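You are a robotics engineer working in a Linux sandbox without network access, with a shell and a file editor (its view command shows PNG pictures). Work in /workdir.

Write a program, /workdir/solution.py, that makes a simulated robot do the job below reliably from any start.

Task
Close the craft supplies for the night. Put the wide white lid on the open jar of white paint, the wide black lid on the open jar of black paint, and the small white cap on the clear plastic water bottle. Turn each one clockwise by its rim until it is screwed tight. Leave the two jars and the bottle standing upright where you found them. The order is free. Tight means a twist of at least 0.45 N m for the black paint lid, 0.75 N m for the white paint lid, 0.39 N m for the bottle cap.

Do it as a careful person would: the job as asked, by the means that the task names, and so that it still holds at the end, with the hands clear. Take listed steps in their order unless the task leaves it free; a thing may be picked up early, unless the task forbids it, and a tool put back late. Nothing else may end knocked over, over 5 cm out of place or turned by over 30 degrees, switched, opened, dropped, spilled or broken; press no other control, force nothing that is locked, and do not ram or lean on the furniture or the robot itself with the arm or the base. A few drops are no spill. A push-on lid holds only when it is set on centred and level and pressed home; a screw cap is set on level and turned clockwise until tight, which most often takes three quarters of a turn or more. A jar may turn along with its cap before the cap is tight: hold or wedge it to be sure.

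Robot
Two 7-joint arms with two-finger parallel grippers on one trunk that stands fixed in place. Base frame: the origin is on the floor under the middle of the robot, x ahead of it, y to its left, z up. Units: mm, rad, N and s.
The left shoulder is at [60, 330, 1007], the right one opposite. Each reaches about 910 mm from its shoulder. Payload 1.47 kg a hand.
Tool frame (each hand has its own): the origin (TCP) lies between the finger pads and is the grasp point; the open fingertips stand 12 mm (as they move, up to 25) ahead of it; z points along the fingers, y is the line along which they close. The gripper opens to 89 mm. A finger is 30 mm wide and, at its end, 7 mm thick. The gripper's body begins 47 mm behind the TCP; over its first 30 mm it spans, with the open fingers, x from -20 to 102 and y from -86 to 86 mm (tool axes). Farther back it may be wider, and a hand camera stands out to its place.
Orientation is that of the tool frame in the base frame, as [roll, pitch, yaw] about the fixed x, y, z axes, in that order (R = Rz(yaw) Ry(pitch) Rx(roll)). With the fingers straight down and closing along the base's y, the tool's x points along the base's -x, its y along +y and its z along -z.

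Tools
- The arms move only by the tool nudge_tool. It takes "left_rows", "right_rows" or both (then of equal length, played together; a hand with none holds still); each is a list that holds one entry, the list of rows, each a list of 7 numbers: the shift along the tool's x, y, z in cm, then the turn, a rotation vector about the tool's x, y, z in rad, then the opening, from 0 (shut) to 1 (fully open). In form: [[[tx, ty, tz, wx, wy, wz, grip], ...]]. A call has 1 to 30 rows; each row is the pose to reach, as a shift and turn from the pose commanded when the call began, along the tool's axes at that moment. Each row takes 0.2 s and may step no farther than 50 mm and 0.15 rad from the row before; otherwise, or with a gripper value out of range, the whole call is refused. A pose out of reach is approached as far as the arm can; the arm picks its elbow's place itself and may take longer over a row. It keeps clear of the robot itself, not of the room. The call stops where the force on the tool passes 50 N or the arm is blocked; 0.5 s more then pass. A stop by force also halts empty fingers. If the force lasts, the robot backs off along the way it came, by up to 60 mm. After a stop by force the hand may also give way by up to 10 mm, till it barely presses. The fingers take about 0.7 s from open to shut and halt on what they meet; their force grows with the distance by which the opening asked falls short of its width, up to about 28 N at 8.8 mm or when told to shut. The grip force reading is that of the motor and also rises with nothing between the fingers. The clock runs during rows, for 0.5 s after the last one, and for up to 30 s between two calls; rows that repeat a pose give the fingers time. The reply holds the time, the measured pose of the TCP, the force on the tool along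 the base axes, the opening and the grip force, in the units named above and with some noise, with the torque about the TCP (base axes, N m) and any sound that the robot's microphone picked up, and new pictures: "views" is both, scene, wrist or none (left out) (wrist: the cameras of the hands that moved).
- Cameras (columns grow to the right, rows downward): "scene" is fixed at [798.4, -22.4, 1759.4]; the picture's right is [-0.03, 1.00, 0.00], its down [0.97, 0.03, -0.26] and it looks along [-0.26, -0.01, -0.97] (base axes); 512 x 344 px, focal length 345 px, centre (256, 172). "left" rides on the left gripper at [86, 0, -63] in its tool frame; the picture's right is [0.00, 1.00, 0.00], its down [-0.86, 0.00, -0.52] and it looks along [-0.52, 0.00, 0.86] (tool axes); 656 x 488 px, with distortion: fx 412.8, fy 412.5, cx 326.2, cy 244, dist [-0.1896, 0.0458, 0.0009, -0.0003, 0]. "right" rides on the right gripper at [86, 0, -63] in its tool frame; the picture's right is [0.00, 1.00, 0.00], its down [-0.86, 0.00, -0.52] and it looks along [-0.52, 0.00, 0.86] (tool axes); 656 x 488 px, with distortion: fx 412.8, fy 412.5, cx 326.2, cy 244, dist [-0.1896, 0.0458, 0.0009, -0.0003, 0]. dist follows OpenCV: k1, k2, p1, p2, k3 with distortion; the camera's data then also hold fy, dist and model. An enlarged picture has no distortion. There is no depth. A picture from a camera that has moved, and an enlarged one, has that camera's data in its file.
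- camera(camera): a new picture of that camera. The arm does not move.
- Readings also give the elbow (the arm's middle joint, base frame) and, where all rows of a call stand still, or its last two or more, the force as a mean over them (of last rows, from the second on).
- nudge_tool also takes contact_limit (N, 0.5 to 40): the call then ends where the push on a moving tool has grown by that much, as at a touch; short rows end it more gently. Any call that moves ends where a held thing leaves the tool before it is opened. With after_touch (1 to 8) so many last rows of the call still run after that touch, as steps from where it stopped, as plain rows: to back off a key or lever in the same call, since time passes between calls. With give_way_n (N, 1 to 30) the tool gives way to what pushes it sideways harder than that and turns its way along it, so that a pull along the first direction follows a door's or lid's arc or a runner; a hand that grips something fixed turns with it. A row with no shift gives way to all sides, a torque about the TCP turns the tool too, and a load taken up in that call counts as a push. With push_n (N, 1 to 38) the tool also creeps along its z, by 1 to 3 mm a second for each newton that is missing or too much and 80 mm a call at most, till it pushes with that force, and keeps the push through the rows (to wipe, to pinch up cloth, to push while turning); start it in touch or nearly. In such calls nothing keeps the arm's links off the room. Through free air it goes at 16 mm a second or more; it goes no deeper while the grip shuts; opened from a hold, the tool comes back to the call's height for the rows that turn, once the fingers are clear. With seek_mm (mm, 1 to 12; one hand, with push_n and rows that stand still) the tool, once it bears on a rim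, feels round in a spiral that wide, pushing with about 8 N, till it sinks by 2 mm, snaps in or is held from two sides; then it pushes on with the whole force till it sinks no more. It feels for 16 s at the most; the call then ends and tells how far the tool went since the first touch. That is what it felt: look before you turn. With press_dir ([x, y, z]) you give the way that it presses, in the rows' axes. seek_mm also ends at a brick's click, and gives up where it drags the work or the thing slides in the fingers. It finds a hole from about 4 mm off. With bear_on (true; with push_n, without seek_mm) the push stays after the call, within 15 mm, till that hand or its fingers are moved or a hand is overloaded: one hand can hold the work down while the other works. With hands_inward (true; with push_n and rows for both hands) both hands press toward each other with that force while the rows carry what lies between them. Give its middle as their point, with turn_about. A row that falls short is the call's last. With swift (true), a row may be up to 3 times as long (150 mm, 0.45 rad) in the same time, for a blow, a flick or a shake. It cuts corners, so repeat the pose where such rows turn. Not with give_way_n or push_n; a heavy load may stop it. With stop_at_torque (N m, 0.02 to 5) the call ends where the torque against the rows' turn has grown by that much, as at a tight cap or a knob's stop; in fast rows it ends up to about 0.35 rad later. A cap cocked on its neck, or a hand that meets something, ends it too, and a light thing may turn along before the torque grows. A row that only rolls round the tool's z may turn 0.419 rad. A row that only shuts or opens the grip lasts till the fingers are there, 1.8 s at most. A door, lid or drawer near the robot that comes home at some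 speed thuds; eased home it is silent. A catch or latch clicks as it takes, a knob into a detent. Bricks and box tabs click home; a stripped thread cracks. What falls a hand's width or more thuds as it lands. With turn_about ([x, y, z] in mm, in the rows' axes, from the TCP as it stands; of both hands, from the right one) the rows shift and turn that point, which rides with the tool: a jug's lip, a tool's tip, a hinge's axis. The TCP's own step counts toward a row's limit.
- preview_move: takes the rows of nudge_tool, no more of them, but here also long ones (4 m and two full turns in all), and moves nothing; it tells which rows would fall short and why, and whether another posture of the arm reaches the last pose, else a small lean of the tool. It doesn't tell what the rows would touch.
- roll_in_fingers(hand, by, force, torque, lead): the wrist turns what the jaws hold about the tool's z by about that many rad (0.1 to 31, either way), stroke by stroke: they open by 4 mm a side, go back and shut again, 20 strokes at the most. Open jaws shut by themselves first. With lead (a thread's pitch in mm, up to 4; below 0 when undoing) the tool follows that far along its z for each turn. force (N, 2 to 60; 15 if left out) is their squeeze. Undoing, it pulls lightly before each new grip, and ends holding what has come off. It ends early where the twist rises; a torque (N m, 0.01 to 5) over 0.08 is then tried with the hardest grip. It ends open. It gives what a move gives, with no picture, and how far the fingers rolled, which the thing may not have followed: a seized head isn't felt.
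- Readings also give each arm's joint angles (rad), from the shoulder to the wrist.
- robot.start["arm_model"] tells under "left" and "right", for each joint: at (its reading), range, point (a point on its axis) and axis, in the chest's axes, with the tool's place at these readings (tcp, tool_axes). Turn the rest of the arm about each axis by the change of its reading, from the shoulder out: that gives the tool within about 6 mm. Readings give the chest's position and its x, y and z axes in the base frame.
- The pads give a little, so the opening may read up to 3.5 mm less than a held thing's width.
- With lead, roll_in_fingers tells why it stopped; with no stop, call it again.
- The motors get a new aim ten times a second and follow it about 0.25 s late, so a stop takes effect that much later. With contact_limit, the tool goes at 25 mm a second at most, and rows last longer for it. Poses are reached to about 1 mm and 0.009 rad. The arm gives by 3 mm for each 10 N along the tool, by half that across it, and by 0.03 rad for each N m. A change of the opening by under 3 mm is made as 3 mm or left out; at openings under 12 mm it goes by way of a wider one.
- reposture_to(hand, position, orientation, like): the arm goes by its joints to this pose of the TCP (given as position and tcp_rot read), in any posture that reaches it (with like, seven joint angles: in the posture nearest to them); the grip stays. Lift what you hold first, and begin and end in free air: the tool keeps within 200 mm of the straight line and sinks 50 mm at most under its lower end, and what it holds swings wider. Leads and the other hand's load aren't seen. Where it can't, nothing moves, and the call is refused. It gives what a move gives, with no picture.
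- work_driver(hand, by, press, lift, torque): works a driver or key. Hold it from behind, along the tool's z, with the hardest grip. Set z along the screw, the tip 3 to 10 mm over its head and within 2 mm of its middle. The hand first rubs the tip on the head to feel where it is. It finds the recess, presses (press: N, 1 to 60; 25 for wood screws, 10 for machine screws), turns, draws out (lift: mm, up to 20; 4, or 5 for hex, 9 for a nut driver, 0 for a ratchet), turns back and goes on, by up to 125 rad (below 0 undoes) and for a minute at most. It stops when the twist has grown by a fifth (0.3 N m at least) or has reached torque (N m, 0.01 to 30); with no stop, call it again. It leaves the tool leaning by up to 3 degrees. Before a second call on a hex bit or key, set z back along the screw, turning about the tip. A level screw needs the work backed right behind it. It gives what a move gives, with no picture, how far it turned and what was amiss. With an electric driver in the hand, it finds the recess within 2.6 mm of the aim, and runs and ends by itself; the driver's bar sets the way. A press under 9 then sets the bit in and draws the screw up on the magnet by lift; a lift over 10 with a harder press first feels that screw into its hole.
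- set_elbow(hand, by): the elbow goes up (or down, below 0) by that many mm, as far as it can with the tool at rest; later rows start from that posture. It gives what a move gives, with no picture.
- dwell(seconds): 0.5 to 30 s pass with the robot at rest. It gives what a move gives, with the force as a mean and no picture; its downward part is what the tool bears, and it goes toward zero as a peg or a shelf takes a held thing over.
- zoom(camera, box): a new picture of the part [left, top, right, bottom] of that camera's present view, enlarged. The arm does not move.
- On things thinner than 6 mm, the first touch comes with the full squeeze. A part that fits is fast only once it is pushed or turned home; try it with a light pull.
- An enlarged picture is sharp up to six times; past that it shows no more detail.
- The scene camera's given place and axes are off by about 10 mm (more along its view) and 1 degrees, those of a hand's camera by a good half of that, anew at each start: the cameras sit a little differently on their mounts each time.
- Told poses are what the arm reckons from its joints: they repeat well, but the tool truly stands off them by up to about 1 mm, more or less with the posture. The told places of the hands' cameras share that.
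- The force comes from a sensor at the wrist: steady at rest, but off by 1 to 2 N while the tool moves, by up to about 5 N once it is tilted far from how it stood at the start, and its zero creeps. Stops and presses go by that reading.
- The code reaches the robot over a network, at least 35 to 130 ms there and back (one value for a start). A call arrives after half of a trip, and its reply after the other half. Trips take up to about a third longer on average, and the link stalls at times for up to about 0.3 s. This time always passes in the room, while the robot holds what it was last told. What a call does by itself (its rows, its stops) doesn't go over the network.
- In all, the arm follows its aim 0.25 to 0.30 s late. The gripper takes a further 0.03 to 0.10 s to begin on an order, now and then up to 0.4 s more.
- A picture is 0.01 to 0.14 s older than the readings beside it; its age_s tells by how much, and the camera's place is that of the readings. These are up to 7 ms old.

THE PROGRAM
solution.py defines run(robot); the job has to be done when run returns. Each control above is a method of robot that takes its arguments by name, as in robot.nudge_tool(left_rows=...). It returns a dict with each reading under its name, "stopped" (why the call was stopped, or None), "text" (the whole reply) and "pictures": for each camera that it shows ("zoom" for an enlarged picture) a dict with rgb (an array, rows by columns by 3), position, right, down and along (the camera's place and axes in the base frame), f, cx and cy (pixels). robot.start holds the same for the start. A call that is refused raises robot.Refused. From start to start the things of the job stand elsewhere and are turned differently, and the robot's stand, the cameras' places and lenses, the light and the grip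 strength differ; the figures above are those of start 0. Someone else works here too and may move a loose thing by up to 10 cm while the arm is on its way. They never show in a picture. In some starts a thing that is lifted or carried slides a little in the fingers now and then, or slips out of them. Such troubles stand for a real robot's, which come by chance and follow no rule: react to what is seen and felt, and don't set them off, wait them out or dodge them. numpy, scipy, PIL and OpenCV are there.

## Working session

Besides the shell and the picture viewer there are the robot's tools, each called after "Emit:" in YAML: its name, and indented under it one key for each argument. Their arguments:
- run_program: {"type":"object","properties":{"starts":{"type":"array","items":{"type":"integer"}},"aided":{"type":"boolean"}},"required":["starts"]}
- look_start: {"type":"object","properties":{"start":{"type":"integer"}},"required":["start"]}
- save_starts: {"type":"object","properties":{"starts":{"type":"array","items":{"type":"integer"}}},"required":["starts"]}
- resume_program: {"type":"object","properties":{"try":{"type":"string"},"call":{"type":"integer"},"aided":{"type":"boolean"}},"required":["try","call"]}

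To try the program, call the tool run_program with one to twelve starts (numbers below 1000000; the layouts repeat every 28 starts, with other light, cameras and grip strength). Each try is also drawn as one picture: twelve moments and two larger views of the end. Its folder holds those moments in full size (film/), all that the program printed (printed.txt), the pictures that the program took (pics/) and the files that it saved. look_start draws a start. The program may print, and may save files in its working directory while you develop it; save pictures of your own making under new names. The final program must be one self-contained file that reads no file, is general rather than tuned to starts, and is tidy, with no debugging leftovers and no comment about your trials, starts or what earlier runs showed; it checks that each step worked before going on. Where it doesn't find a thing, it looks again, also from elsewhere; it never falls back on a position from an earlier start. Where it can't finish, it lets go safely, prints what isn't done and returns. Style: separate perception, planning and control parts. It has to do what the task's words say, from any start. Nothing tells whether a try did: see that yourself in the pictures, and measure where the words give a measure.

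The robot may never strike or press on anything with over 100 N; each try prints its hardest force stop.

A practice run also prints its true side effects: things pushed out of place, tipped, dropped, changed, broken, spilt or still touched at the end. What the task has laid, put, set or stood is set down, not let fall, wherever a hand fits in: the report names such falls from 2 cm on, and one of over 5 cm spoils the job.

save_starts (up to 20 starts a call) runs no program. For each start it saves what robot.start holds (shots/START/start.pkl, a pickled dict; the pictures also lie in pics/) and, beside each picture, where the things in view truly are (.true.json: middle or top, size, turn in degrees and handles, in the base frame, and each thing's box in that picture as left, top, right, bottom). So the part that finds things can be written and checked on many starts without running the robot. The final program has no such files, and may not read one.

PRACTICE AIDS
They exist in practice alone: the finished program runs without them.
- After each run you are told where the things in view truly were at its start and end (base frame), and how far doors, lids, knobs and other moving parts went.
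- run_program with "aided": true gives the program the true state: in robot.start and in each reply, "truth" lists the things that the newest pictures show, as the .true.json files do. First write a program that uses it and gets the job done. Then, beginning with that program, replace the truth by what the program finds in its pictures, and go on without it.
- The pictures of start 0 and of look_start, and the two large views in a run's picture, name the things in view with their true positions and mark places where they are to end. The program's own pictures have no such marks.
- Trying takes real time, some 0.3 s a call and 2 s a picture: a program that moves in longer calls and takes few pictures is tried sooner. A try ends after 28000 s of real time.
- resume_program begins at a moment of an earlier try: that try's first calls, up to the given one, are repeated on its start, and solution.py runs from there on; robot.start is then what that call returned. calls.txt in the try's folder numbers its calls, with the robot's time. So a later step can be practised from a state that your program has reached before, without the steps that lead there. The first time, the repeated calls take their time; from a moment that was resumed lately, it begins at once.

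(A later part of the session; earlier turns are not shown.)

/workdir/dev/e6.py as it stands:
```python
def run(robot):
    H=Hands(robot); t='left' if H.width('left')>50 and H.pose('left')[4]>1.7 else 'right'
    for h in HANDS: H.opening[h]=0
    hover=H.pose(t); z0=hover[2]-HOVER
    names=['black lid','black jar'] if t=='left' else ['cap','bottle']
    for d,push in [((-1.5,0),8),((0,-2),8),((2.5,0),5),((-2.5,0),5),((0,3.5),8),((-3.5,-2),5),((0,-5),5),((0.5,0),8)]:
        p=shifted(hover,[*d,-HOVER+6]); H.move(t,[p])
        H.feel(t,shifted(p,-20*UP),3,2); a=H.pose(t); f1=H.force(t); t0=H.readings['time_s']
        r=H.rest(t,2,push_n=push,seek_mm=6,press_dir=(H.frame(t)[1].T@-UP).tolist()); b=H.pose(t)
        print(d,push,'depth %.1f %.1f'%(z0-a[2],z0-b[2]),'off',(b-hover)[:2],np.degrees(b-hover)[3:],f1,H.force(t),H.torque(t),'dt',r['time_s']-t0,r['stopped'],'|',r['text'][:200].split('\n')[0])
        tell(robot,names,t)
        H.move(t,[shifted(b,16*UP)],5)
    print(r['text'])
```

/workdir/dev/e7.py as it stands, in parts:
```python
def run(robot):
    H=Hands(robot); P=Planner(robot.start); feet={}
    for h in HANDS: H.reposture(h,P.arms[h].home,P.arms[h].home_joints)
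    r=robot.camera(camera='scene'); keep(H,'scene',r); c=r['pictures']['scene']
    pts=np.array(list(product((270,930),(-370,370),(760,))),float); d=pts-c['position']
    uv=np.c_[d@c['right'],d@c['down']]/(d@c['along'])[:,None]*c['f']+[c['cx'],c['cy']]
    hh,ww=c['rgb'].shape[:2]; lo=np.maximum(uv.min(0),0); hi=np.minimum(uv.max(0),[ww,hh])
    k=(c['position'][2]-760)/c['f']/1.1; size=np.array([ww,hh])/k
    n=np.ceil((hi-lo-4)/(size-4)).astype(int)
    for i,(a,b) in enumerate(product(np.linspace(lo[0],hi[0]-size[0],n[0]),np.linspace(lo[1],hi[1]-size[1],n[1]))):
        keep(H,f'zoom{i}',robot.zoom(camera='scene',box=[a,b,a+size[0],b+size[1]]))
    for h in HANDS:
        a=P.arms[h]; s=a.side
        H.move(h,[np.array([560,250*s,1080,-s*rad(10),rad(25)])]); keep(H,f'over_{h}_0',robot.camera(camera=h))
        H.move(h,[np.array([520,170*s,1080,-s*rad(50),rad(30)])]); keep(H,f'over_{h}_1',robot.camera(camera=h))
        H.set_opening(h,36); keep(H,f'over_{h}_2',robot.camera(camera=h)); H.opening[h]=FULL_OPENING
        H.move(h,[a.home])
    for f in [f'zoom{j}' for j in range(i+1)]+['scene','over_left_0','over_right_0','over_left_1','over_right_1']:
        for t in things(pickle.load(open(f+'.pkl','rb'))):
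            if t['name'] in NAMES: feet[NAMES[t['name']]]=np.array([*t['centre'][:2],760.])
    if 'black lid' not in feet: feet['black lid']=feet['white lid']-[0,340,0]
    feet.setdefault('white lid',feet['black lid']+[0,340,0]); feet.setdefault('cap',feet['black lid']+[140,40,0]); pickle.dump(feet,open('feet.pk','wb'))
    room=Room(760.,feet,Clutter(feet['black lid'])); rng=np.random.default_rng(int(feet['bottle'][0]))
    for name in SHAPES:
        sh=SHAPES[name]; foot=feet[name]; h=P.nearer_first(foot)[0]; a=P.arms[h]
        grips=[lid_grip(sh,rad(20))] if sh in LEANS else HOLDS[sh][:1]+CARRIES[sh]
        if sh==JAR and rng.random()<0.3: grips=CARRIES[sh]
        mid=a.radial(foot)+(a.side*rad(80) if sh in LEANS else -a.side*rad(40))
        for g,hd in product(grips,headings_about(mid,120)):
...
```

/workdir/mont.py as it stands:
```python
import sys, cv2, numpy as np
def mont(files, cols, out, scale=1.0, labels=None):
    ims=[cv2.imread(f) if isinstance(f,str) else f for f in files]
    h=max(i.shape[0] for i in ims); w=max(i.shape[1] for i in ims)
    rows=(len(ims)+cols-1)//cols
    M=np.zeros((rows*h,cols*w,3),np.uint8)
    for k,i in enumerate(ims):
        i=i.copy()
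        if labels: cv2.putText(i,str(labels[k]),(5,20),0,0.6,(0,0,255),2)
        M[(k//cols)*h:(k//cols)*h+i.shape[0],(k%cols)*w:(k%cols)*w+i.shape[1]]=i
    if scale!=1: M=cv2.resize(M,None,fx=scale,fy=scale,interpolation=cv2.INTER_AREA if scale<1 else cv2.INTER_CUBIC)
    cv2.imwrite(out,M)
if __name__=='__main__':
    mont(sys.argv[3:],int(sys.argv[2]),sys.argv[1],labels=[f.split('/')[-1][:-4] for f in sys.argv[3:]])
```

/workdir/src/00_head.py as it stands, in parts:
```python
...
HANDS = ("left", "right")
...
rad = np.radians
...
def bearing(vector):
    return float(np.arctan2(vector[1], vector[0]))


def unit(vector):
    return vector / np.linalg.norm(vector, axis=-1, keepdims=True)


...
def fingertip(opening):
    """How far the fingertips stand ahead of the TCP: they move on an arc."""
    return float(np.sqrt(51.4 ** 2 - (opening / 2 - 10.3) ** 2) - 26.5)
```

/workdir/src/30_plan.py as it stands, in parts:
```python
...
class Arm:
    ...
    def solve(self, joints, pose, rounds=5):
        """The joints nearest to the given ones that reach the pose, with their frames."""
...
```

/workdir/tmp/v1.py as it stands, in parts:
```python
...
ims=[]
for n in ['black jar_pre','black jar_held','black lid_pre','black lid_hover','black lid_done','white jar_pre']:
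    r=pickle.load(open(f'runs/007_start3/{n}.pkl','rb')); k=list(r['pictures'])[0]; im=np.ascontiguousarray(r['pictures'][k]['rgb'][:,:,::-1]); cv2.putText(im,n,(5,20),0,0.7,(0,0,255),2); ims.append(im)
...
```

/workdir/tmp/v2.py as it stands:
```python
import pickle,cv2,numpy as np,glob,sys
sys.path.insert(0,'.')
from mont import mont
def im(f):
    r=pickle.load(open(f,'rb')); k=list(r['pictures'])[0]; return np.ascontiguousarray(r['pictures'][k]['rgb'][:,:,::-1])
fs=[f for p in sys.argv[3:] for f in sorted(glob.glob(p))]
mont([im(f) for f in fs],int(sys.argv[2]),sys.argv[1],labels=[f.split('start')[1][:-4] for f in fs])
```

```bash
cd /workdir && cat > src/10_view.py <<'E'
# =============================================================================
# Perception: pictures and cameras
# =============================================================================

class View:
    """A picture with its camera.  The error is the mount's shift and turn, in the camera's axes."""

    def __init__(self, picture, error=np.zeros(6)):
        self.rgb = np.asarray(picture["rgb"], np.float32)
        self.grey = self.rgb.mean(2)
        axes = np.array([picture["right"], picture["down"], picture["along"]], float).T
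        self.told = np.array(picture["position"], float), Rotation.from_matrix(axes).as_matrix()
        self.focal = np.array([picture["f"], picture.get("fy") or picture["f"]])
        self.centre = np.array([picture["cx"], picture["cy"]]) - 0.5
        self.lens = np.zeros(5) if picture.get("dist") is None else np.array(picture["dist"], float)
        self.correct(error)

    def correct(self, error):
        position, axes = self.told
        self.position = position + axes @ error[:3]
        self.axes = axes @ Rotation.from_rotvec(error[3:]).as_matrix()
        return self

    def project(self, points):
        """Pixels of points; those far outside the field of view land outside the picture."""
        local = (points - self.position) @ self.axes
        x, y = np.moveaxis(local[..., :2] / np.maximum(local[..., 2:], 1e-3), -1, 0)
        k1, k2, p1, p2, k3 = self.lens
        r2 = np.minimum(x * x + y * y, 2.0)
        scale = 1 + r2 * (k1 + r2 * (k2 + r2 * k3))
        bent = np.stack([x * scale + 2 * p1 * x * y + p2 * (r2 + 2 * x * x),
                         y * scale + 2 * p2 * x * y + p1 * (r2 + 2 * y * y)], -1)
        return np.clip(bent * self.focal + self.centre, -9999, 9999)

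    def shows(self, points, border=3):
        pixels = self.project(points)
        return ((pixels > border) & (pixels < np.array(self.grey.shape[::-1]) - border)).all(-1)

    def normals(self, points, tangents):
        """Directions in the picture that cross the edges, from their left to their right."""
        along = unit(self.project(points + 0.1 * tangents) - self.project(points) + 1e-9)
        return np.stack([-along[:, 1], along[:, 0]], -1)

    def grain(self, point):
        """Millimetres per pixel at a point."""
        return float(np.linalg.norm(point - self.position) / self.focal[0])


def sample(image, pixels):
    """Values between the pixels, for a table of places; zero outside the picture."""
    return cv2.remap(image, pixels.astype(np.float32), None, cv2.INTER_LINEAR)


def blurred(image, sigma):
    return cv2.GaussianBlur(image, (0, 0), sigma)


def gradient(image):
    return np.dstack([cv2.Sobel(image, cv2.CV_32F, *order, scale=1 / 8) for order in ((1, 0), (0, 1))])


def finger_edges(opening):
    """Points on the fingers' outline in the tool frame, and tangents that have the finger at their left."""
    half, tip = opening / 2, fingertip(opening)
    corners = np.array(FINGER_OUTLINE) + [0.0, half, tip]
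    points = np.concatenate([np.linspace(a, b, 10) for a, b in corners])
    tangents = np.repeat(unit(corners[:, 1] - corners[:, 0]), 10, 0)
    mirror = np.array([1.0, -1.0, 1.0])
    return np.vstack([points, points * mirror]), np.vstack([tangents, -tangents * mirror])


def rising_edges(grey, pixels, normals, reach):
    """How far along each normal the picture turns from dark to bright, and how sharply."""
    steps = np.linspace(-reach, reach, 4 * reach + 1)
    profiles = sample(grey, pixels[:, None] + steps[:, None] * normals[:, None])
    slopes = np.gradient(profiles, steps, axis=1)
    peak = slopes.max(1)
    weights = np.maximum(slopes - 0.6 * peak[:, None], 0) * (np.abs(steps - steps[slopes.argmax(1)][:, None]) < 2.1)
    return (weights @ steps) / (weights.sum(1) + 1e-9), peak
E
cat > dev/load.py <<'E'
import pickle,glob,sys,os,json,time
def src(*names): return '\n\n'.join(open(f).read() for n in names for f in sorted(glob.glob(f'/workdir/src/{n}*.py')))
def load(f):
    r=pickle.load(open(f,'rb')); k=list(r['pictures'])[0]; st={**r.get('state',{}),**r}
    return r['pictures'][k],k,st
def frame(st,h):
    from scipy.spatial.transform import Rotation; import numpy as np
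    return np.array(st[h+'_position'],float),Rotation.from_euler('xyz',st[h+'_tcp_rot']).as_matrix()
E
cat > tmp/c1.py <<'E'
import sys; sys.path.insert(0,'dev'); from load import *
exec(src('00','10')); np.set_printoptions(precision=2,suppress=True,linewidth=200)
def outline(g):
    a1,b1,a2,c2,c3,a4=g
    return [((a1,b1,-5),(a1,b1,-15)),((a2,2.9,c2),(a2,b1-0.9,c2)),((-10,0,c3),(10,0,c3)),((a4,0,-24),(a4,0,-6))]
g=np.array([16,6,14,0,-1,-15.])
SIG=np.r_[[6.]*3,[rad(0.7)]*3,0.7,0.3,0.3]
def shots(s,h):
    out=[]
    a=[load(f'runs/013_start{s}/over_{h}_{k}.pkl') for k in range(3)]
    p=dict(a[1][0]); p['rgb']=np.maximum(a[0][0]['rgb'],a[1][0]['rgb'])
    return [(View(p),frame(a[1][2],h),a[1][2][h+'_width']),(View(a[2][0]),frame(a[2][2],h),a[2][2][h+'_width'])]
def pts(sh,e,k):
    v,(o,R),w=sh; P,T=finger_edges(w+e[7+k]); return v.correct(e[:6]),P@R.T+o,T@R.T
def fit(S,e,reaches):
    for reach in reaches:
        obs=[]
        for k,sh in enumerate(S):
            v,P,T=pts(sh,e,k); px=v.project(P); n=v.normals(P,T)
            off,pk=rising_edges(blurred(v.grey,max(0.7,reach/12)),px,n,reach); ok=(pk>0.4*np.percentile(pk,70))&v.shows(P)
            obs.append((px+off[:,None]*n,n,ok))
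        def res(x):
            e=x*SIG; return np.r_[resid(S,e,obs)/max(0.25,reach/10),x]
        r=least_squares(res,e/SIG,loss='soft_l1' if reach>5 else 'cauchy',f_scale=1.5); e=r.x*SIG
    return e,obs
def resid(S,e,obs):
    out=[]
    for k,(sh,(q,n,ok)) in enumerate(zip(S,obs)):
        v,P,T=pts(sh,e,k); out.append((((v.project(P)-q)*n).sum(1)+e[6])*ok)
    return np.concatenate(out)
data=[shots(s,h) for s in range(12) for h in HANDS]
FINGER_OUTLINE=outline(g)
if __name__=='__main__':
  E=[fit(S,np.zeros(9),(40,24,12,6,3,3)) for S in data]
  for it in range(3):
    def res(x):
        global FINGER_OUTLINE
        FINGER_OUTLINE=outline(x[:6]); X=x[6:].reshape(-1,9)
        return np.concatenate([np.r_[resid(S,y*SIG,o[1])/0.25,y] for S,y,o in zip(data,X,E)]+[(x[:6]-[16,6,14,0,-1,-15.])/[2,2,.3,2,2,2]])
    from scipy.sparse import lil_matrix
    sp=lil_matrix((169*len(data)+6,6+9*len(data))); sp[:,:6]=1
    for i in range(len(data)): sp[169*i:169*i+169,6+9*i:15+9*i]=1
    r=least_squares(res,np.r_[g,np.concatenate([e[0]/SIG for e in E])],jac_sparsity=sp,loss='soft_l1',max_nfev=25,x_scale='jac'); g=r.x[:6]; FINGER_OUTLINE=outline(g); print(g,r.cost)
    E=[fit(S,y*SIG,(3,)) for S,y in zip(data,r.x[6:].reshape(-1,9))]
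  for S,(e,o) in zip(data,E):
    rr=resid(S,e,o); print(e[:3],np.degrees(e[3:6]),e[6:],'ok',[x[2].sum() for x in o],'med %.2f'%np.median(abs(rr[rr!=0])),rr.reshape(16,10).mean(1))
  A=np.array([e for e,o in E]); print(A.mean(0),A.std(0)); pickle.dump((g,A),open('tmp/cal.pk','wb'))
  ims=[]
  for S,(e,o) in list(zip(data,E))[:4]:
    for k,sh in enumerate(S):
        v,P,T=pts(sh,e,k); im=v.rgb[:,:,::-1].astype(np.uint8).copy()
        for p,n in zip(v.project(P),v.normals(P,T)): cv2.line(im,tuple(p.round().astype(int)),tuple((p+4*n).round().astype(int)),(0,0,255),1)
        ims.append(im[230:])
  cv2.imwrite('tmp/m.png',np.vstack([np.hstack(ims[i:i+2]) for i in range(0,8,2)]))
E
time python3 tmp/c1.py
```

```text
[ 16.36   5.82  13.98  -2.11  -3.46 -14.26] 11900.16155925285
[ 16.36   5.64  13.78  -3.68  -5.12 -14.07] 12076.7995300643
[ 16.93   5.41  13.89  -1.49  -3.09 -13.4 ] 12075.928357836554
[45.97 13.87  7.17] [  5.91 -27.49   0.59] [-1.16  5.34 -0.03] ok [np.int64(43), np.int64(71)] med 0.90 [-1.26 -0.54 -0.12  0.   -0.45 -3.35 -0.51  0.   -0.14  0.42 -1.53 -0.07 -0.   -0.93 -0.99 -1.08]
[ 35.76 -24.29 -32.1 ] [-16.   -13.96   0.68] [ 1.06 26.47  2.65] ok [np.int64(46), np.int64(36)] med 0.23 [-0.02  1.07  1.2  -0.01  0.4  -0.02  0.61 -0.02  0.59  0.5   0.    0.    0.31 -0.04 -0.26  0.  ]
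[15.15 -3.25 -8.2 ] [-3.88 -6.89  0.53] [-0.19  7.06 -0.3 ] ok [np.int64(49), np.int64(52)] med 1.36 [-0.54  1.   -0.59 -0.06 -0.16  0.    0.23 -0.3  -0.27  0.14 -0.08 -1.   -0.78 -0.81  0.12  0.81]
[ 4.62 52.78  0.28] [24.66 -2.1   1.08] [-0.67 -1.74 -0.31] ok [np.int64(59), np.int64(55)] med 1.00 [-0.3  -0.61 -0.98  0.14  0.1  -0.14  0.29 -1.37 -1.44  0.   -0.02 -1.47 -0.94 -0.26  0.05 -0.37]
[ 1.88  7.97 18.65] [ 6.39 -0.22  7.37] [ 1.13 -3.95 -5.88] ok [np.int64(42), np.int64(40)] med 0.68 [ 0.72 -0.69  0.24  0.71 -0.08 -0.05  0.    0.   -0.01 -0.88  0.48 -0.7  -0.17  0.06  0.   -0.09]
[-0.16 43.07 -9.48] [18.82 -1.18  1.83] [-2.79 14.11  0.06] ok [np.int64(52), np.int64(32)] med 0.56 [-1.26 -0.88  0.08 -0.18  0.24  0.51 -0.15 -1.86  0.17  0.   -0.64  0.    0.1  -1.11 -1.1   0.1 ]
[ 56.01 -17.93  34.45] [-25.85 -28.16  11.64] [-1.88  7.4   8.63] ok [np.int64(43), np.int64(63)] med 0.72 [-0.72 -0.94 -0.7  -0.89 -1.44 -0.17 -0.62 -0.31 -0.37  0.02 -1.14 -0.15 -1.03 -0.76 -1.1  -2.04]
[-28.74  -8.98  18.  ] [-14.69  14.74   6.68] [  1.04  -0.09 -11.73] ok [np.int64(44), np.int64(28)] med 0.52 [-0.04  0.1   0.05  2.72 -0.77  0.03  0.96  0.43 -0.3  -2.69  0.04 -0.83  0.    0.    0.    0.  ]
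[ -0.71 -11.88  -0.95] [-7.4  -1.67 -5.51] [-0.43  0.25 10.49] ok [np.int64(69), np.int64(61)] med 1.03 [-0.91 -0.05  0.63  0.09 -0.74  0.94 -0.2   0.54  0.3   0.47 -0.08 -0.24 -0.27 -0.79  0.53  0.21]
[-63.16  -7.11   8.9 ] [-5.69 36.26 11.11] [-1.    2.52  2.51] ok [np.int64(51), np.int64(35)] med 1.03 [-0.    0.77  0.04 -0.   -0.87 -0.73  0.05 -0.02 -0.68  0.    0.    0.53 -0.03 -0.26 -2.2   0.  ]
[-11.83  10.91  -5.2 ] [0.76 5.52 2.47] [-1.01 -1.42  3.62] ok [np.int64(61), np.int64(35)] med 1.08 [-0.78  0.74 -0.78 -0.65 -0.14 -0.47  0.02 -0.04 -1.34 -1.01  0.    0.   -0.26  0.43 -0.07  0.  ]
[-27.34 -13.     1.11] [-5.75 13.67  0.6 ] [ -1.21   4.47 -15.62] ok [np.int64(59), np.int64(39)] med 1.14 [-0.4   0.04 -0.71 -0.5  -0.59 -0.01 -0.08  0.28  0.29  0.    0.   -0.01 -1.18 -0.07 -0.34 -0.53]
[29.05  4.11 11.79] [ -1.49 -19.99  -8.76] [ 0.9  -9.28 -2.55] ok [np.int64(37), np.int64(47)] med 0.75 [-0.57 -0.64  0.    0.   -1.06  0.03  0.   -0.93 -0.32  0.89 -0.98  0.31  0.81  0.27  0.25 -0.49]
[39.93 -9.18 25.52] [-20.34 -22.33   1.08] [ 0.63 -0.34  1.51] ok [np.int64(38), np.int64(57)] med 0.83 [ 0.14  0.    0.24  0.   -0.47  0.01  0.38  0.    0.2  -0.24 -0.48 -0.03  1.41  1.37 -0.1   0.14]
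[-5.14 45.75 -5.42] [16.59  4.29 14.86] [-0.22 -0.04  0.25] ok [np.int64(69), np.int64(56)] med 0.81 [ 0.49  1.46  0.22  0.4  -0.15 -0.63  0.37 -1.09 -2.11  0.06  1.62  0.33  0.27  0.46  0.51 -0.18]
[-17.83   5.24  12.63] [-0.67  6.34  0.71] [-0.26 -7.89  0.05] ok [np.int64(32), np.int64(30)] med 0.90 [-0.49  0.34  1.08  0.   -0.    0.07  0.3   0.04 -0.87  1.23  0.76  0.    0.14  0.   -0.03  0.26]
[-54.59  -2.37  18.61] [-3.48 32.01 -6.2 ] [-2.2   2.66  3.09] ok [np.int64(61), np.int64(60)] med 1.07 [-1.54 -2.46 -0.05 -1.03  0.07 -0.07 -1.24 -0.28 -0.44 -2.79 -0.59 -2.09  0.13 -0.52 -0.69 -0.45]
[  2.05  30.72 -33.61] [15.45  0.89  4.14] [-2.14  0.07 -3.84] ok [np.int64(53), np.int64(52)] med 0.70 [-2.05 -0.28 -0.29 -1.43 -1.89 -0.44 -1.2  -0.71 -0.44 -0.23 -0.74 -0.28 -0.6   0.   -0.86  0.45]
[-71.5    9.43  44.65] [-2.11 48.1  -9.29] [-0.95  4.97 -0.25] ok [np.int64(61), np.int64(35)] med 0.91 [-0.45 -0.01  0.42  0.51 -0.32 -0.76 -0.1  -0.02 -0.01  0.75 -0.94  0.13  0.67 -1.13  0.36 -0.71]
[-12.32  10.97 -31.23] [ 4.19  5.01 -3.19] [ 0.01 -0.06 -6.87] ok [np.int64(54), np.int64(57)] med 1.10 [-1.09  0.38  0.46  0.73 -0.77 -0.01  0.02 -0.15 -1.56  0.5   0.99  0.59 -0.18  0.41  1.13  0.02]
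[-16.39   0.18  -8.14] [-8.94  2.13 -1.47] [-1.29  0.12 -0.88] ok [np.int64(37), np.int64(36)] med 0.74 [-0.21 -0.32 -0.56 -1.   -0.86  0.   -0.3  -0.9  -0.    0.    0.    0.07 -1.73 -0.63  0.    0.01]
[-10.92 -27.55   5.03] [-12.02  -4.44 -16.16] [-1.38 -0.    9.37] ok [np.int64(60), np.int64(29)] med 1.20 [ 0.09  0.19 -0.03 -1.14 -0.9  -0.14  0.02 -0.15 -0.65  0.38 -0.07  0.07 -1.11  0.    0.35  0.  ]
[-18.04  16.67  -3.72] [10.52  4.63 -7.51] [ 0.04 -0.03  3.7 ] ok [np.int64(56), np.int64(59)] med 1.20 [ 1.23  0.82 -0.88  0.06  0.37 -0.04 -0.08 -0.4  -0.34  0.12 -0.17  0.26  1.22 -0.12  1.42  1.89]
[  2.42 -15.34   6.05] [-9.24 -5.23 -3.58] [-1.72  3.32  0.05] ok [np.int64(37), np.int64(28)] med 0.48 [-0.21 -2.08 -0.89 -0.94  0.    0.   -0.95  0.   -0.56  0.29 -1.01  0.03 -0.52  0.   -0.07  0.  ]
[-4.41  4.62  3.12 -0.02  0.03  0.   -0.65  2.25 -0.09] [31.47 20.94 18.86  0.22  0.32  0.12  1.08  6.92  5.81]<string>:127: RuntimeWarning: invalid value encountered in sqrt

real	0m17.643s
user	0m17.537s
sys	0m0.248s
```

View /workdir/tmp/m.png

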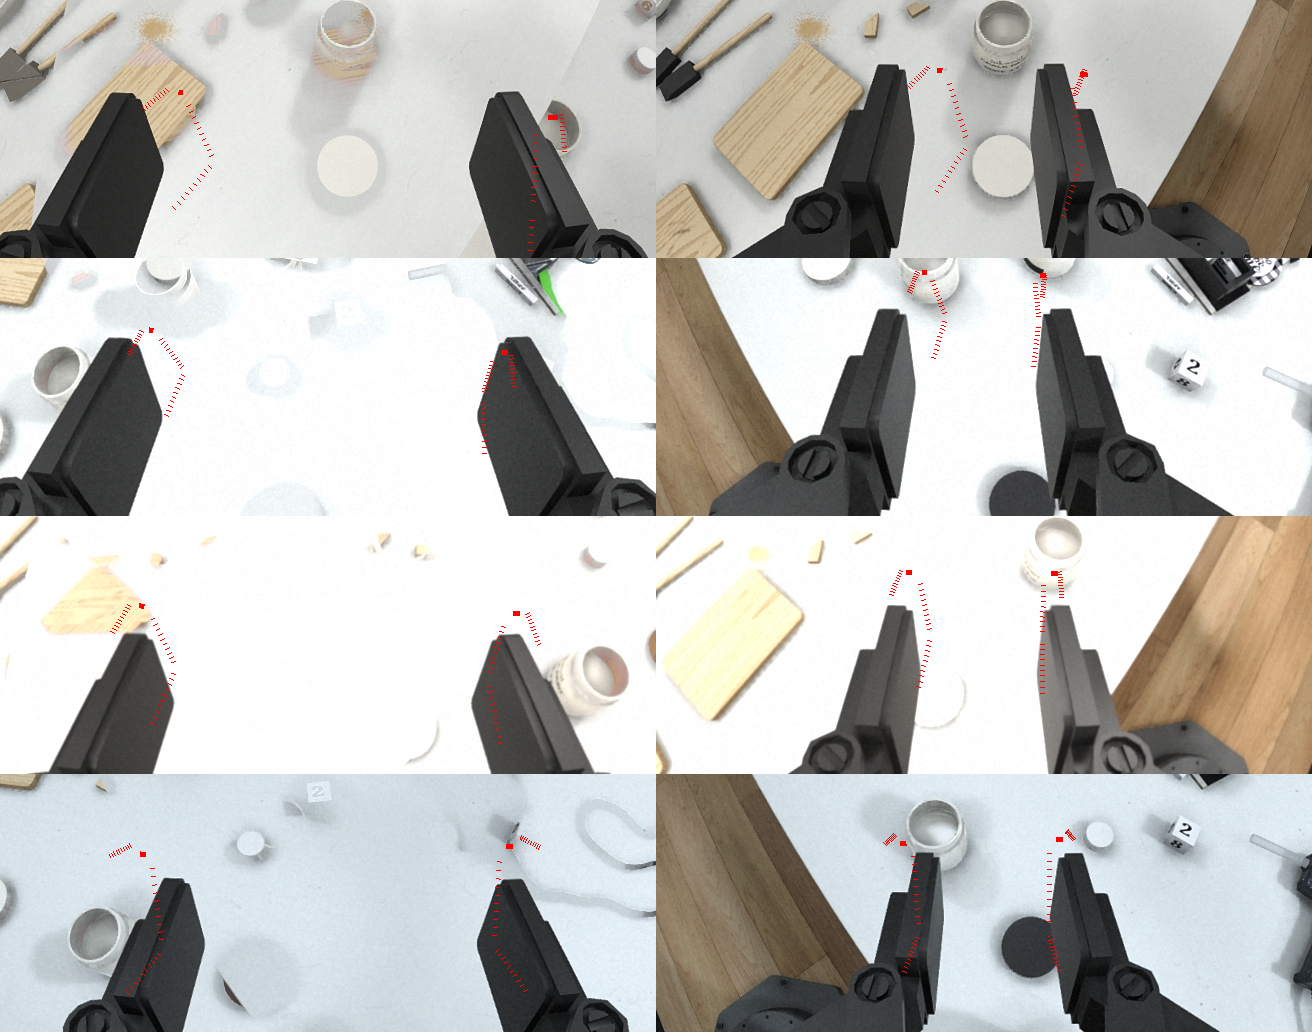

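```bash
cd /workdir && sed -i 's/    return \[((a1,b1,-5).*/    return [((a1,b1,-15),(a1,b1,-5)),((a2,b1-0.9,c2),(a2,2.9,c2)),((10,0,c3),(-10,0,c3)),((a4,0,-6),(a4,0,-24))]/; s/,rr.reshape(16,10).mean(1))/,abs(rr.reshape(16,10).mean(1)).max().round(2))/; s/\[x\[2\].sum() for x in o\]/[int(x[2].sum()) for x in o]/' tmp/c1.py && time python3 tmp/c1.py
```

```text
[ 13.71   7.18  12.56   0.3    0.05 -17.03] 872.0547190451784
[ 15.44   6.9   14.09  -8.16  -8.39 -15.17] 979.2832959769064
[ 15.32   7.53  13.89  -1.66  -2.2  -15.6 ] 1781.2837193457985
[ 3.06  3.69 -1.26] [-0.43 -0.11  0.44] [-1.15  0.14 -0.24] ok [80, 79] med 0.23 0.72
[1.21 6.56 3.4 ] [-0.76 -0.27  0.29] [-1.41  0.02 -0.27] ok [80, 80] med 0.10 0.29
[ 0.5  -3.82 -3.59] [-0.08  0.26 -0.07] [-1.79 -0.23 -0.24] ok [80, 80] med 0.16 0.58
[ -4.88  -2.5  -17.01] [-0.56 -0.09 -0.26] [-1.01  0.23 -0.19] ok [80, 69] med 0.07 0.12
[ 3.09 -2.3   6.19] [ 0.53  0.55 -0.79] [-1.29 -0.17 -0.33] ok [74, 78] med 0.15 1.19
[-3.18 -1.65 -8.9 ] [0.03 0.13 0.19] [-1.29 -0.18 -0.39] ok [79, 74] med 0.08 0.17
[ 3.03 -1.48  4.04] [ 0.05  0.4  -0.51] [-1.04  0.35 -0.27] ok [77, 80] med 0.07 0.2
[ 2.22 -2.99  2.52] [ 0.31  0.08 -0.07] [-1.12  0.19 -0.17] ok [76, 65] med 0.07 0.12
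[-3.55 -2.57  8.66] [-0.7  -0.21 -0.02] [-1.22  0.17  0.04] ok [74, 80] med 0.11 0.54
[-4.07 -1.35  2.08] [-0.1   0.13 -0.14] [-1.15 -0.   -0.19] ok [76, 80] med 0.09 0.21
[ 0.04 -4.14 -3.83] [-0.25  0.43  0.29] [-1.15  0.04 -0.25] ok [80, 80] med 0.10 0.4
[-1.37  4.43  0.57] [ 0.17 -0.72 -0.12] [-1.06  0.07 -0.13] ok [80, 73] med 0.14 1.02
[ 3.76 13.13 -3.2 ] [-0.08  0.   -0.33] [-1.37 -0.   -0.15] ok [80, 79] med 0.13 0.35
[-0.39 -0.89 10.47] [ 0.82 -0.53  0.28] [-1.52  0.08 -0.21] ok [74, 74] med 0.19 0.76
[ -5.66   4.   -12.64] [-0.34  0.16 -0.66] [-1.23  0.09 -0.27] ok [80, 75] med 0.10 0.26
[ 1.42  1.24 -4.37] [-0.39  0.34 -0.02] [-1.13  0.01 -0.28] ok [80, 80] med 0.16 0.36
[-7.21  1.21  0.42] [-0.82  0.19 -0.13] [-1.26  0.05 -0.23] ok [80, 80] med 0.07 0.23
[2.95 0.1  5.39] [0.08 0.03 0.19] [-1.52  0.17 -0.01] ok [77, 80] med 0.09 0.24
[-3.82  0.59  3.08] [ 0.41 -0.33 -0.36] [-1.51  0.09 -0.19] ok [80, 80] med 0.14 0.54
[ 2.42  2.95 10.02] [0.17 0.   0.18] [-1.29 -0.1  -0.37] ok [75, 80] med 0.08 0.18
[  8.01   3.21 -13.57] [-0.6  -0.67 -0.39] [-1.2   0.06 -0.43] ok [80, 79] med 0.07 0.16
[ 1.8   1.97 -3.85] [-0.35  0.94 -0.34] [-1.59 -0.2  -0.68] ok [72, 80] med 0.11 1.12
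[1.74 0.84 5.51] [ 0.38 -0.99  0.23] [-1.89 -0.85 -0.35] ok [78, 80] med 0.17 1.24
[  7.42   7.29 -13.55] [ 0.3  -0.14 -0.28] [-1.48 -1.5  -1.13] ok [80, 78] med 0.10 0.32
[ 0.36  1.15 -0.98 -0.   -0.   -0.   -1.32 -0.06 -0.29] [3.83 3.98 7.58 0.01 0.01 0.01 0.22 0.38 0.22]
real	0m12.447s
user	0m12.414s
sys	0m0.184s
```

View /workdir/tmp/m.png

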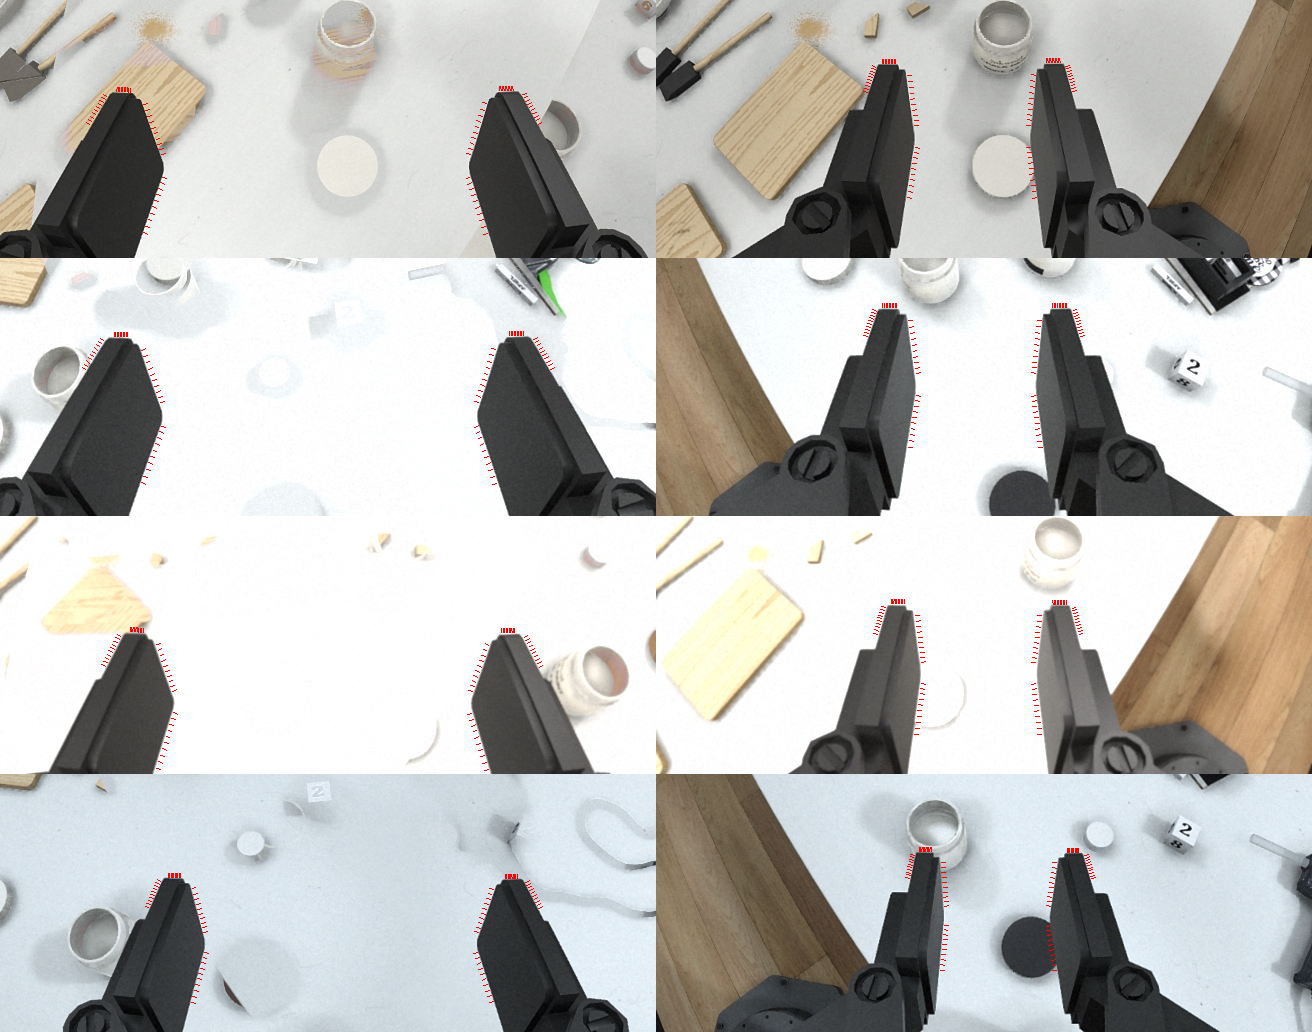

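```bash
cd /workdir && python3 - <<'E'
s=open('tmp/c1.py').read()
s=s.replace("a1,b1,a2,c2,c3,a4=g","a1,b1,a2,c2,c3,a4,b3=g").replace("((10,0,c3),(-10,0,c3)),((a4,0,-6),(a4,0,-24))","((10,b3,c3),(-10,b3,c3)),((a4,b3,-6),(a4,b3,-24))").replace("(a2,b1-0.9,c2),(a2,2.9,c2)","(a2,b1-1.1,c2),(a2,3.6,c2)")
s=s.replace("g=np.array([16,6,14,0,-1,-15.])","g=np.array([16,7,14,0,-1,-15.,0.3]); g0=g.copy()").replace("SIG=np.r_[[6.]*3,[rad(0.7)]*3,0.7,0.3,0.3]","SIG=np.r_[4,4,8,[rad(0.5)]*3,0.3,0.2,0.2]")
a=s.index("  for it in range(3):"); b=s.index("  for S,(e,o) in zip(data,E):")
s=s[:a]+'''  for it in range(6):
    Hs=np.diag(1/np.array([2,2,.3,2,.02,.02,2])**2); bs=-Hs@(g-g0)
    for S,(e,o) in zip(data,E):
        def f(z):
            global FINGER_OUTLINE
            FINGER_OUTLINE=outline(z[:7]); return resid(S,z[7:]*SIG,o)/0.25
        z=np.r_[g,e/SIG]; r=f(z); J=np.array([(f(z+1e-3*d)-r)/1e-3 for d in np.eye(16)]).T; w=1/(1+(r/1.5)**2)
        H=J.T@(J*w[:,None]); b=-J.T@(r*w); H[7:,7:]+=np.eye(9); b[7:]-=z[7:]; K=H[:7,7:]@np.linalg.inv(H[7:,7:])
        Hs+=H[:7,:7]-K@H[7:,:7]; bs+=b[:7]-K@b[7:]
    g=g+np.linalg.solve(Hs,bs); FINGER_OUTLINE=outline(g); print(g)
    E=[fit(S,e,(6,3,3)) for S,(e,o) in zip(data,E)]
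'''+s[b:]
open('tmp/c1.py','w').write(s)
E
time python3 tmp/c1.py
```

```text
[ 15.74   7.06  14.31  -0.65  -1.   -15.     0.2 ]
[ 15.73   7.06  14.35  -0.77  -1.   -15.     0.2 ]
[ 15.74   7.05  14.35  -0.79  -1.   -15.     0.2 ]
[ 15.74   7.05  14.36  -0.8   -1.   -15.     0.2 ]
[ 15.75   7.05  14.36  -0.8   -1.   -15.     0.2 ]
[ 15.75   7.05  14.36  -0.8   -1.   -15.     0.2 ]
[ 2.96  3.09 -0.14] [-0.18 -0.06  0.44] [ 0.1   0.11 -0.06] ok [80, 79] med 0.20 0.68
[1.18 6.02 4.38] [-0.45 -0.26  0.29] [-0.09  0.03 -0.05] ok [80, 80] med 0.09 0.26
[ 0.55 -4.6  -2.6 ] [ 0.04  0.24 -0.06] [-0.52 -0.18 -0.01] ok [78, 80] med 0.15 0.3
[ -4.89  -3.11 -15.8 ] [-0.36 -0.07 -0.26] [ 0.09  0.15 -0.05] ok [80, 71] med 0.05 0.1
[ 3.16 -2.69  7.  ] [ 0.92  0.51 -0.78] [ 0.06 -0.13 -0.1 ] ok [73, 75] med 0.16 0.89
[-3.12 -2.16 -8.02] [0.32 0.11 0.2 ] [-0.1  -0.1  -0.14] ok [78, 74] med 0.10 0.22
[ 3.03 -2.14  5.21] [ 0.26  0.39 -0.51] [ 0.21  0.22 -0.12] ok [76, 80] med 0.07 0.15
[ 2.19 -3.65  3.74] [ 0.51  0.08 -0.07] [ 0.11  0.05 -0.03] ok [76, 63] med 0.07 0.11
[-3.52 -3.24  9.8 ] [-0.5  -0.22 -0.01] [0.11 0.06 0.2 ] ok [73, 80] med 0.13 0.48
[-4.04 -2.1   3.17] [ 0.05  0.12 -0.13] [ 0.09 -0.02  0.01] ok [74, 80] med 0.08 0.3
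[ 0.09 -4.69 -2.75] [-0.    0.41  0.29] [ 0.06 -0.03 -0.08] ok [78, 80] med 0.12 0.3
[-1.39  3.79  1.67] [ 0.4  -0.71 -0.12] [0.17 0.03 0.04] ok [80, 73] med 0.14 0.29
[ 3.78 12.68 -2.19] [ 0.26 -0.01 -0.32] [-0.12 -0.01  0.06] ok [80, 80] med 0.10 0.3
[-0.51 -1.5  11.49] [ 1.07 -0.47  0.25] [-0.15  0.02 -0.01] ok [72, 75] med 0.18 0.59
[ -5.57   3.39 -11.53] [-0.12  0.13 -0.67] [-0.09  0.08 -0.08] ok [80, 75] med 0.10 0.23
[ 1.49  0.59 -3.25] [-0.18  0.31 -0.01] [ 0.09 -0.04 -0.1 ] ok [80, 79] med 0.13 0.36
[-7.16  0.67  1.36] [-0.52  0.17 -0.13] [ 0.03  0.08 -0.  ] ok [80, 80] med 0.08 0.18
[ 2.92 -0.57  6.55] [0.27 0.04 0.19] [-0.18  0.07  0.15] ok [76, 80] med 0.09 0.14
[-3.75 -0.11  4.18] [ 0.59 -0.36 -0.35] [-0.15  0.04 -0.02] ok [78, 80] med 0.14 0.44
[ 2.38  2.28 10.98] [0.41 0.02 0.17] [ 0.09 -0.08 -0.15] ok [75, 80] med 0.07 0.13
[  7.89   2.67 -12.53] [-0.34 -0.63 -0.4 ] [-0.05  0.08 -0.21] ok [80, 79] med 0.07 0.21
[ 1.88  1.64 -3.08] [ 0.04  0.91 -0.32] [-0.27 -0.08 -0.4 ] ok [72, 80] med 0.10 0.51
[1.56 0.31 6.48] [ 0.68 -0.91  0.21] [-0.52 -0.89 -0.16] ok [76, 80] med 0.16 1.14
[  7.28   6.81 -12.57] [ 0.6  -0.09 -0.28] [-0.31 -1.47 -0.9 ] ok [80, 77] med 0.12 0.42
[ 0.35  0.56  0.07  0.   -0.   -0.   -0.06 -0.08 -0.09] [3.79 4.02 7.57 0.01 0.01 0.01 0.19 0.35 0.2 ]
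real	0m10.091s
user	0m10.090s
sys	0m0.148s
```

```bash
cd /workdir && python3 - <<'E'
s=open('src/10_view.py').read()
s=s.replace('''def finger_edges(opening):''','''FINGER_OUTLINE = (((15.75, 7.05, -15), (15.75, 7.05, -5)), ((14.36, 5.9, -0.8), (14.36, 3.6, -0.8)),
                  ((10, 0.2, -1), (-10, 0.2, -1)), ((-15, 0.2, -6), (-15, 0.2, -24)))


def finger_edges(opening):''')
open('src/10_view.py','w').write(s)
E
cat > tmp/o1.py <<'E'
import sys; sys.path.insert(0,'dev'); from load import *
exec(src('00','10')); np.set_printoptions(precision=2,suppress=True,linewidth=200)
g,A=pickle.load(open('tmp/cal.pk','rb'))
def err(s,h): return A[2*s+HANDS.index(h)][:6]
# side-view profile maps: mean edge strength of near / far arcs over (r,h)
def ridge(grey):
    f=gradient(blurred(grey,0.8)); c=gradient(blurred(grey,2.5)); m=np.linalg.norm(f,axis=2)+1e-6
    w=np.log1p(np.maximum(m-np.linalg.norm(c,axis=2),0)/0.7); u=f/m[...,None]
    return np.dstack([w*(u[...,0]**2-u[...,1]**2),w*2*u[...,0]*u[...,1]])
rows=[]
for name,(r0,r1,h1,k) in {'black lid':(22,36,18,16),'white lid':(22,36,18,16),'cap':(10,24,22,16),'black jar':(20,36,72,9),'white jar':(20,36,72,9),'bottle':(8,36,195,3.5)}.items():
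    rs=np.arange(r0,r1,1/k*2); hs=np.arange(h1,-3,-1/k*2); acc=np.zeros((len(hs),len(rs))); cnt=acc+1e-6
    for s in range(12):
        feet=pickle.load(open(f'runs/013_start{s}/feet.pk','rb'))
        if not os.path.exists(f'runs/013_start{s}/{name}_pre.pkl'): continue
        p,h,st=load(f'runs/013_start{s}/{name}_pre.pkl'); v=View(p,err(s,h)); D=ridge(v.grey); foot=feet[name]
        a0=bearing(v.position-foot)
        for a in a0+np.linspace(0,2*np.pi,60,endpoint=False):
            P=foot+np.stack(np.broadcast_arrays(rs*np.cos(a),rs*np.sin(a),hs[:,None]),-1); n=v.normals(P.reshape(-1,3),np.array([-np.sin(a),np.cos(a),0])).reshape(*P.shape[:2],2)
            d=sample(D,v.project(P)); e=d[...,0]*(n[...,0]**2-n[...,1]**2)+d[...,1]*2*n[...,0]*n[...,1]; acc+=np.maximum(e,0); cnt+=v.shows(P)
    m=acc/np.maximum(cnt,100); mx=cv2.dilate(m,np.ones((9,9))); pk=sorted([(round(m[i,j],2),round(rs[j],1),round(hs[i],1)) for i,j in zip(*np.where(m==mx))],reverse=True)[:9]
    print(name,[tuple(map(float,x)) for x in pk])
    im=cv2.applyColorMap((255*m/m.max()).astype(np.uint8),cv2.COLORMAP_INFERNO); im=cv2.resize(im,None,fx=2,fy=2); rows.append(np.vstack([im,np.zeros((720-len(im),*im.shape[1:]),np.uint8)]))
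cv2.imwrite('tmp/m.png',np.hstack(rows))
E
time python3 tmp/o1.py;  python3 tmp/v2.py tmp/m1.png 4 'runs/013_start[0-7]/bottle_pre.pkl' 'runs/013_start[1-4]/white lid_pre.pkl'; python3 -c "
import cv2; a=cv2.imread('/workdir/tmp/m1.png'); cv2.imwrite('/workdir/tmp/m1.png',cv2.resize(a,None,fx=0.75,fy=0.75,interpolation=cv2.INTER_AREA))"
```

```text
black lid [(1.07, 30.6, 12.8), (1.05, 29.1, 13.8), (0.78, 35.0, 8.9), (0.64, 29.9, 2.1), (0.64, 29.4, -0.5), (0.63, 32.1, 4.9), (0.61, 31.1, 3.6), (0.56, 24.8, 17.8), (0.49, 22.8, 17.4)]
white lid [(0.82, 30.2, 11.1), (0.4, 32.8, 8.8), (0.4, 30.5, -2.4), (0.39, 33.9, 7.5), (0.38, 31.5, -0.6), (0.38, 30.8, 0.9), (0.38, 25.6, 5.6), (0.35, 33.8, 4.9), (0.35, 22.5, 2.4)]
cap [(0.62, 16.5, 15.8), (0.56, 14.2, 15.6), (0.54, 15.1, 16.9), (0.36, 17.6, 0.6), (0.36, 15.8, 1.5), (0.35, 15.4, -1.8), (0.35, 14.1, -2.9), (0.34, 15.8, -0.1), (0.34, 14.5, -0.4)]
black jar [(1.93, 24.9, 65.6), (1.21, 30.4, 52.0), (1.21, 30.0, 50.7), (1.12, 27.6, 53.1), (1.02, 26.9, 45.8), (0.99, 29.8, 56.7), (0.98, 30.9, 58.2), (0.97, 31.6, 59.6), (0.94, 29.6, 60.0)]
white jar [(1.54, 25.1, 65.3), (0.75, 29.8, 61.6), (0.74, 24.4, 43.3), (0.7, 30.7, 3.1), (0.69, 26.9, 40.4), (0.67, 31.1, -1.1), (0.67, 29.6, 0.4), (0.66, 31.8, 32.4), (0.65, 32.9, 31.3)]
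bottle [(1.13, 30.9, 104.7), (0.96, 12.0, 188.1), (0.92, 12.6, 169.9), (0.71, 8.0, 184.7), (0.6, 24.6, 189.3), (0.59, 34.9, 190.4), (0.58, 30.3, 189.9), (0.58, 13.7, 164.7), (0.53, 21.1, 95.6)]
real	0m17.756s
user	0m17.851s
sys	0m0.048s
```

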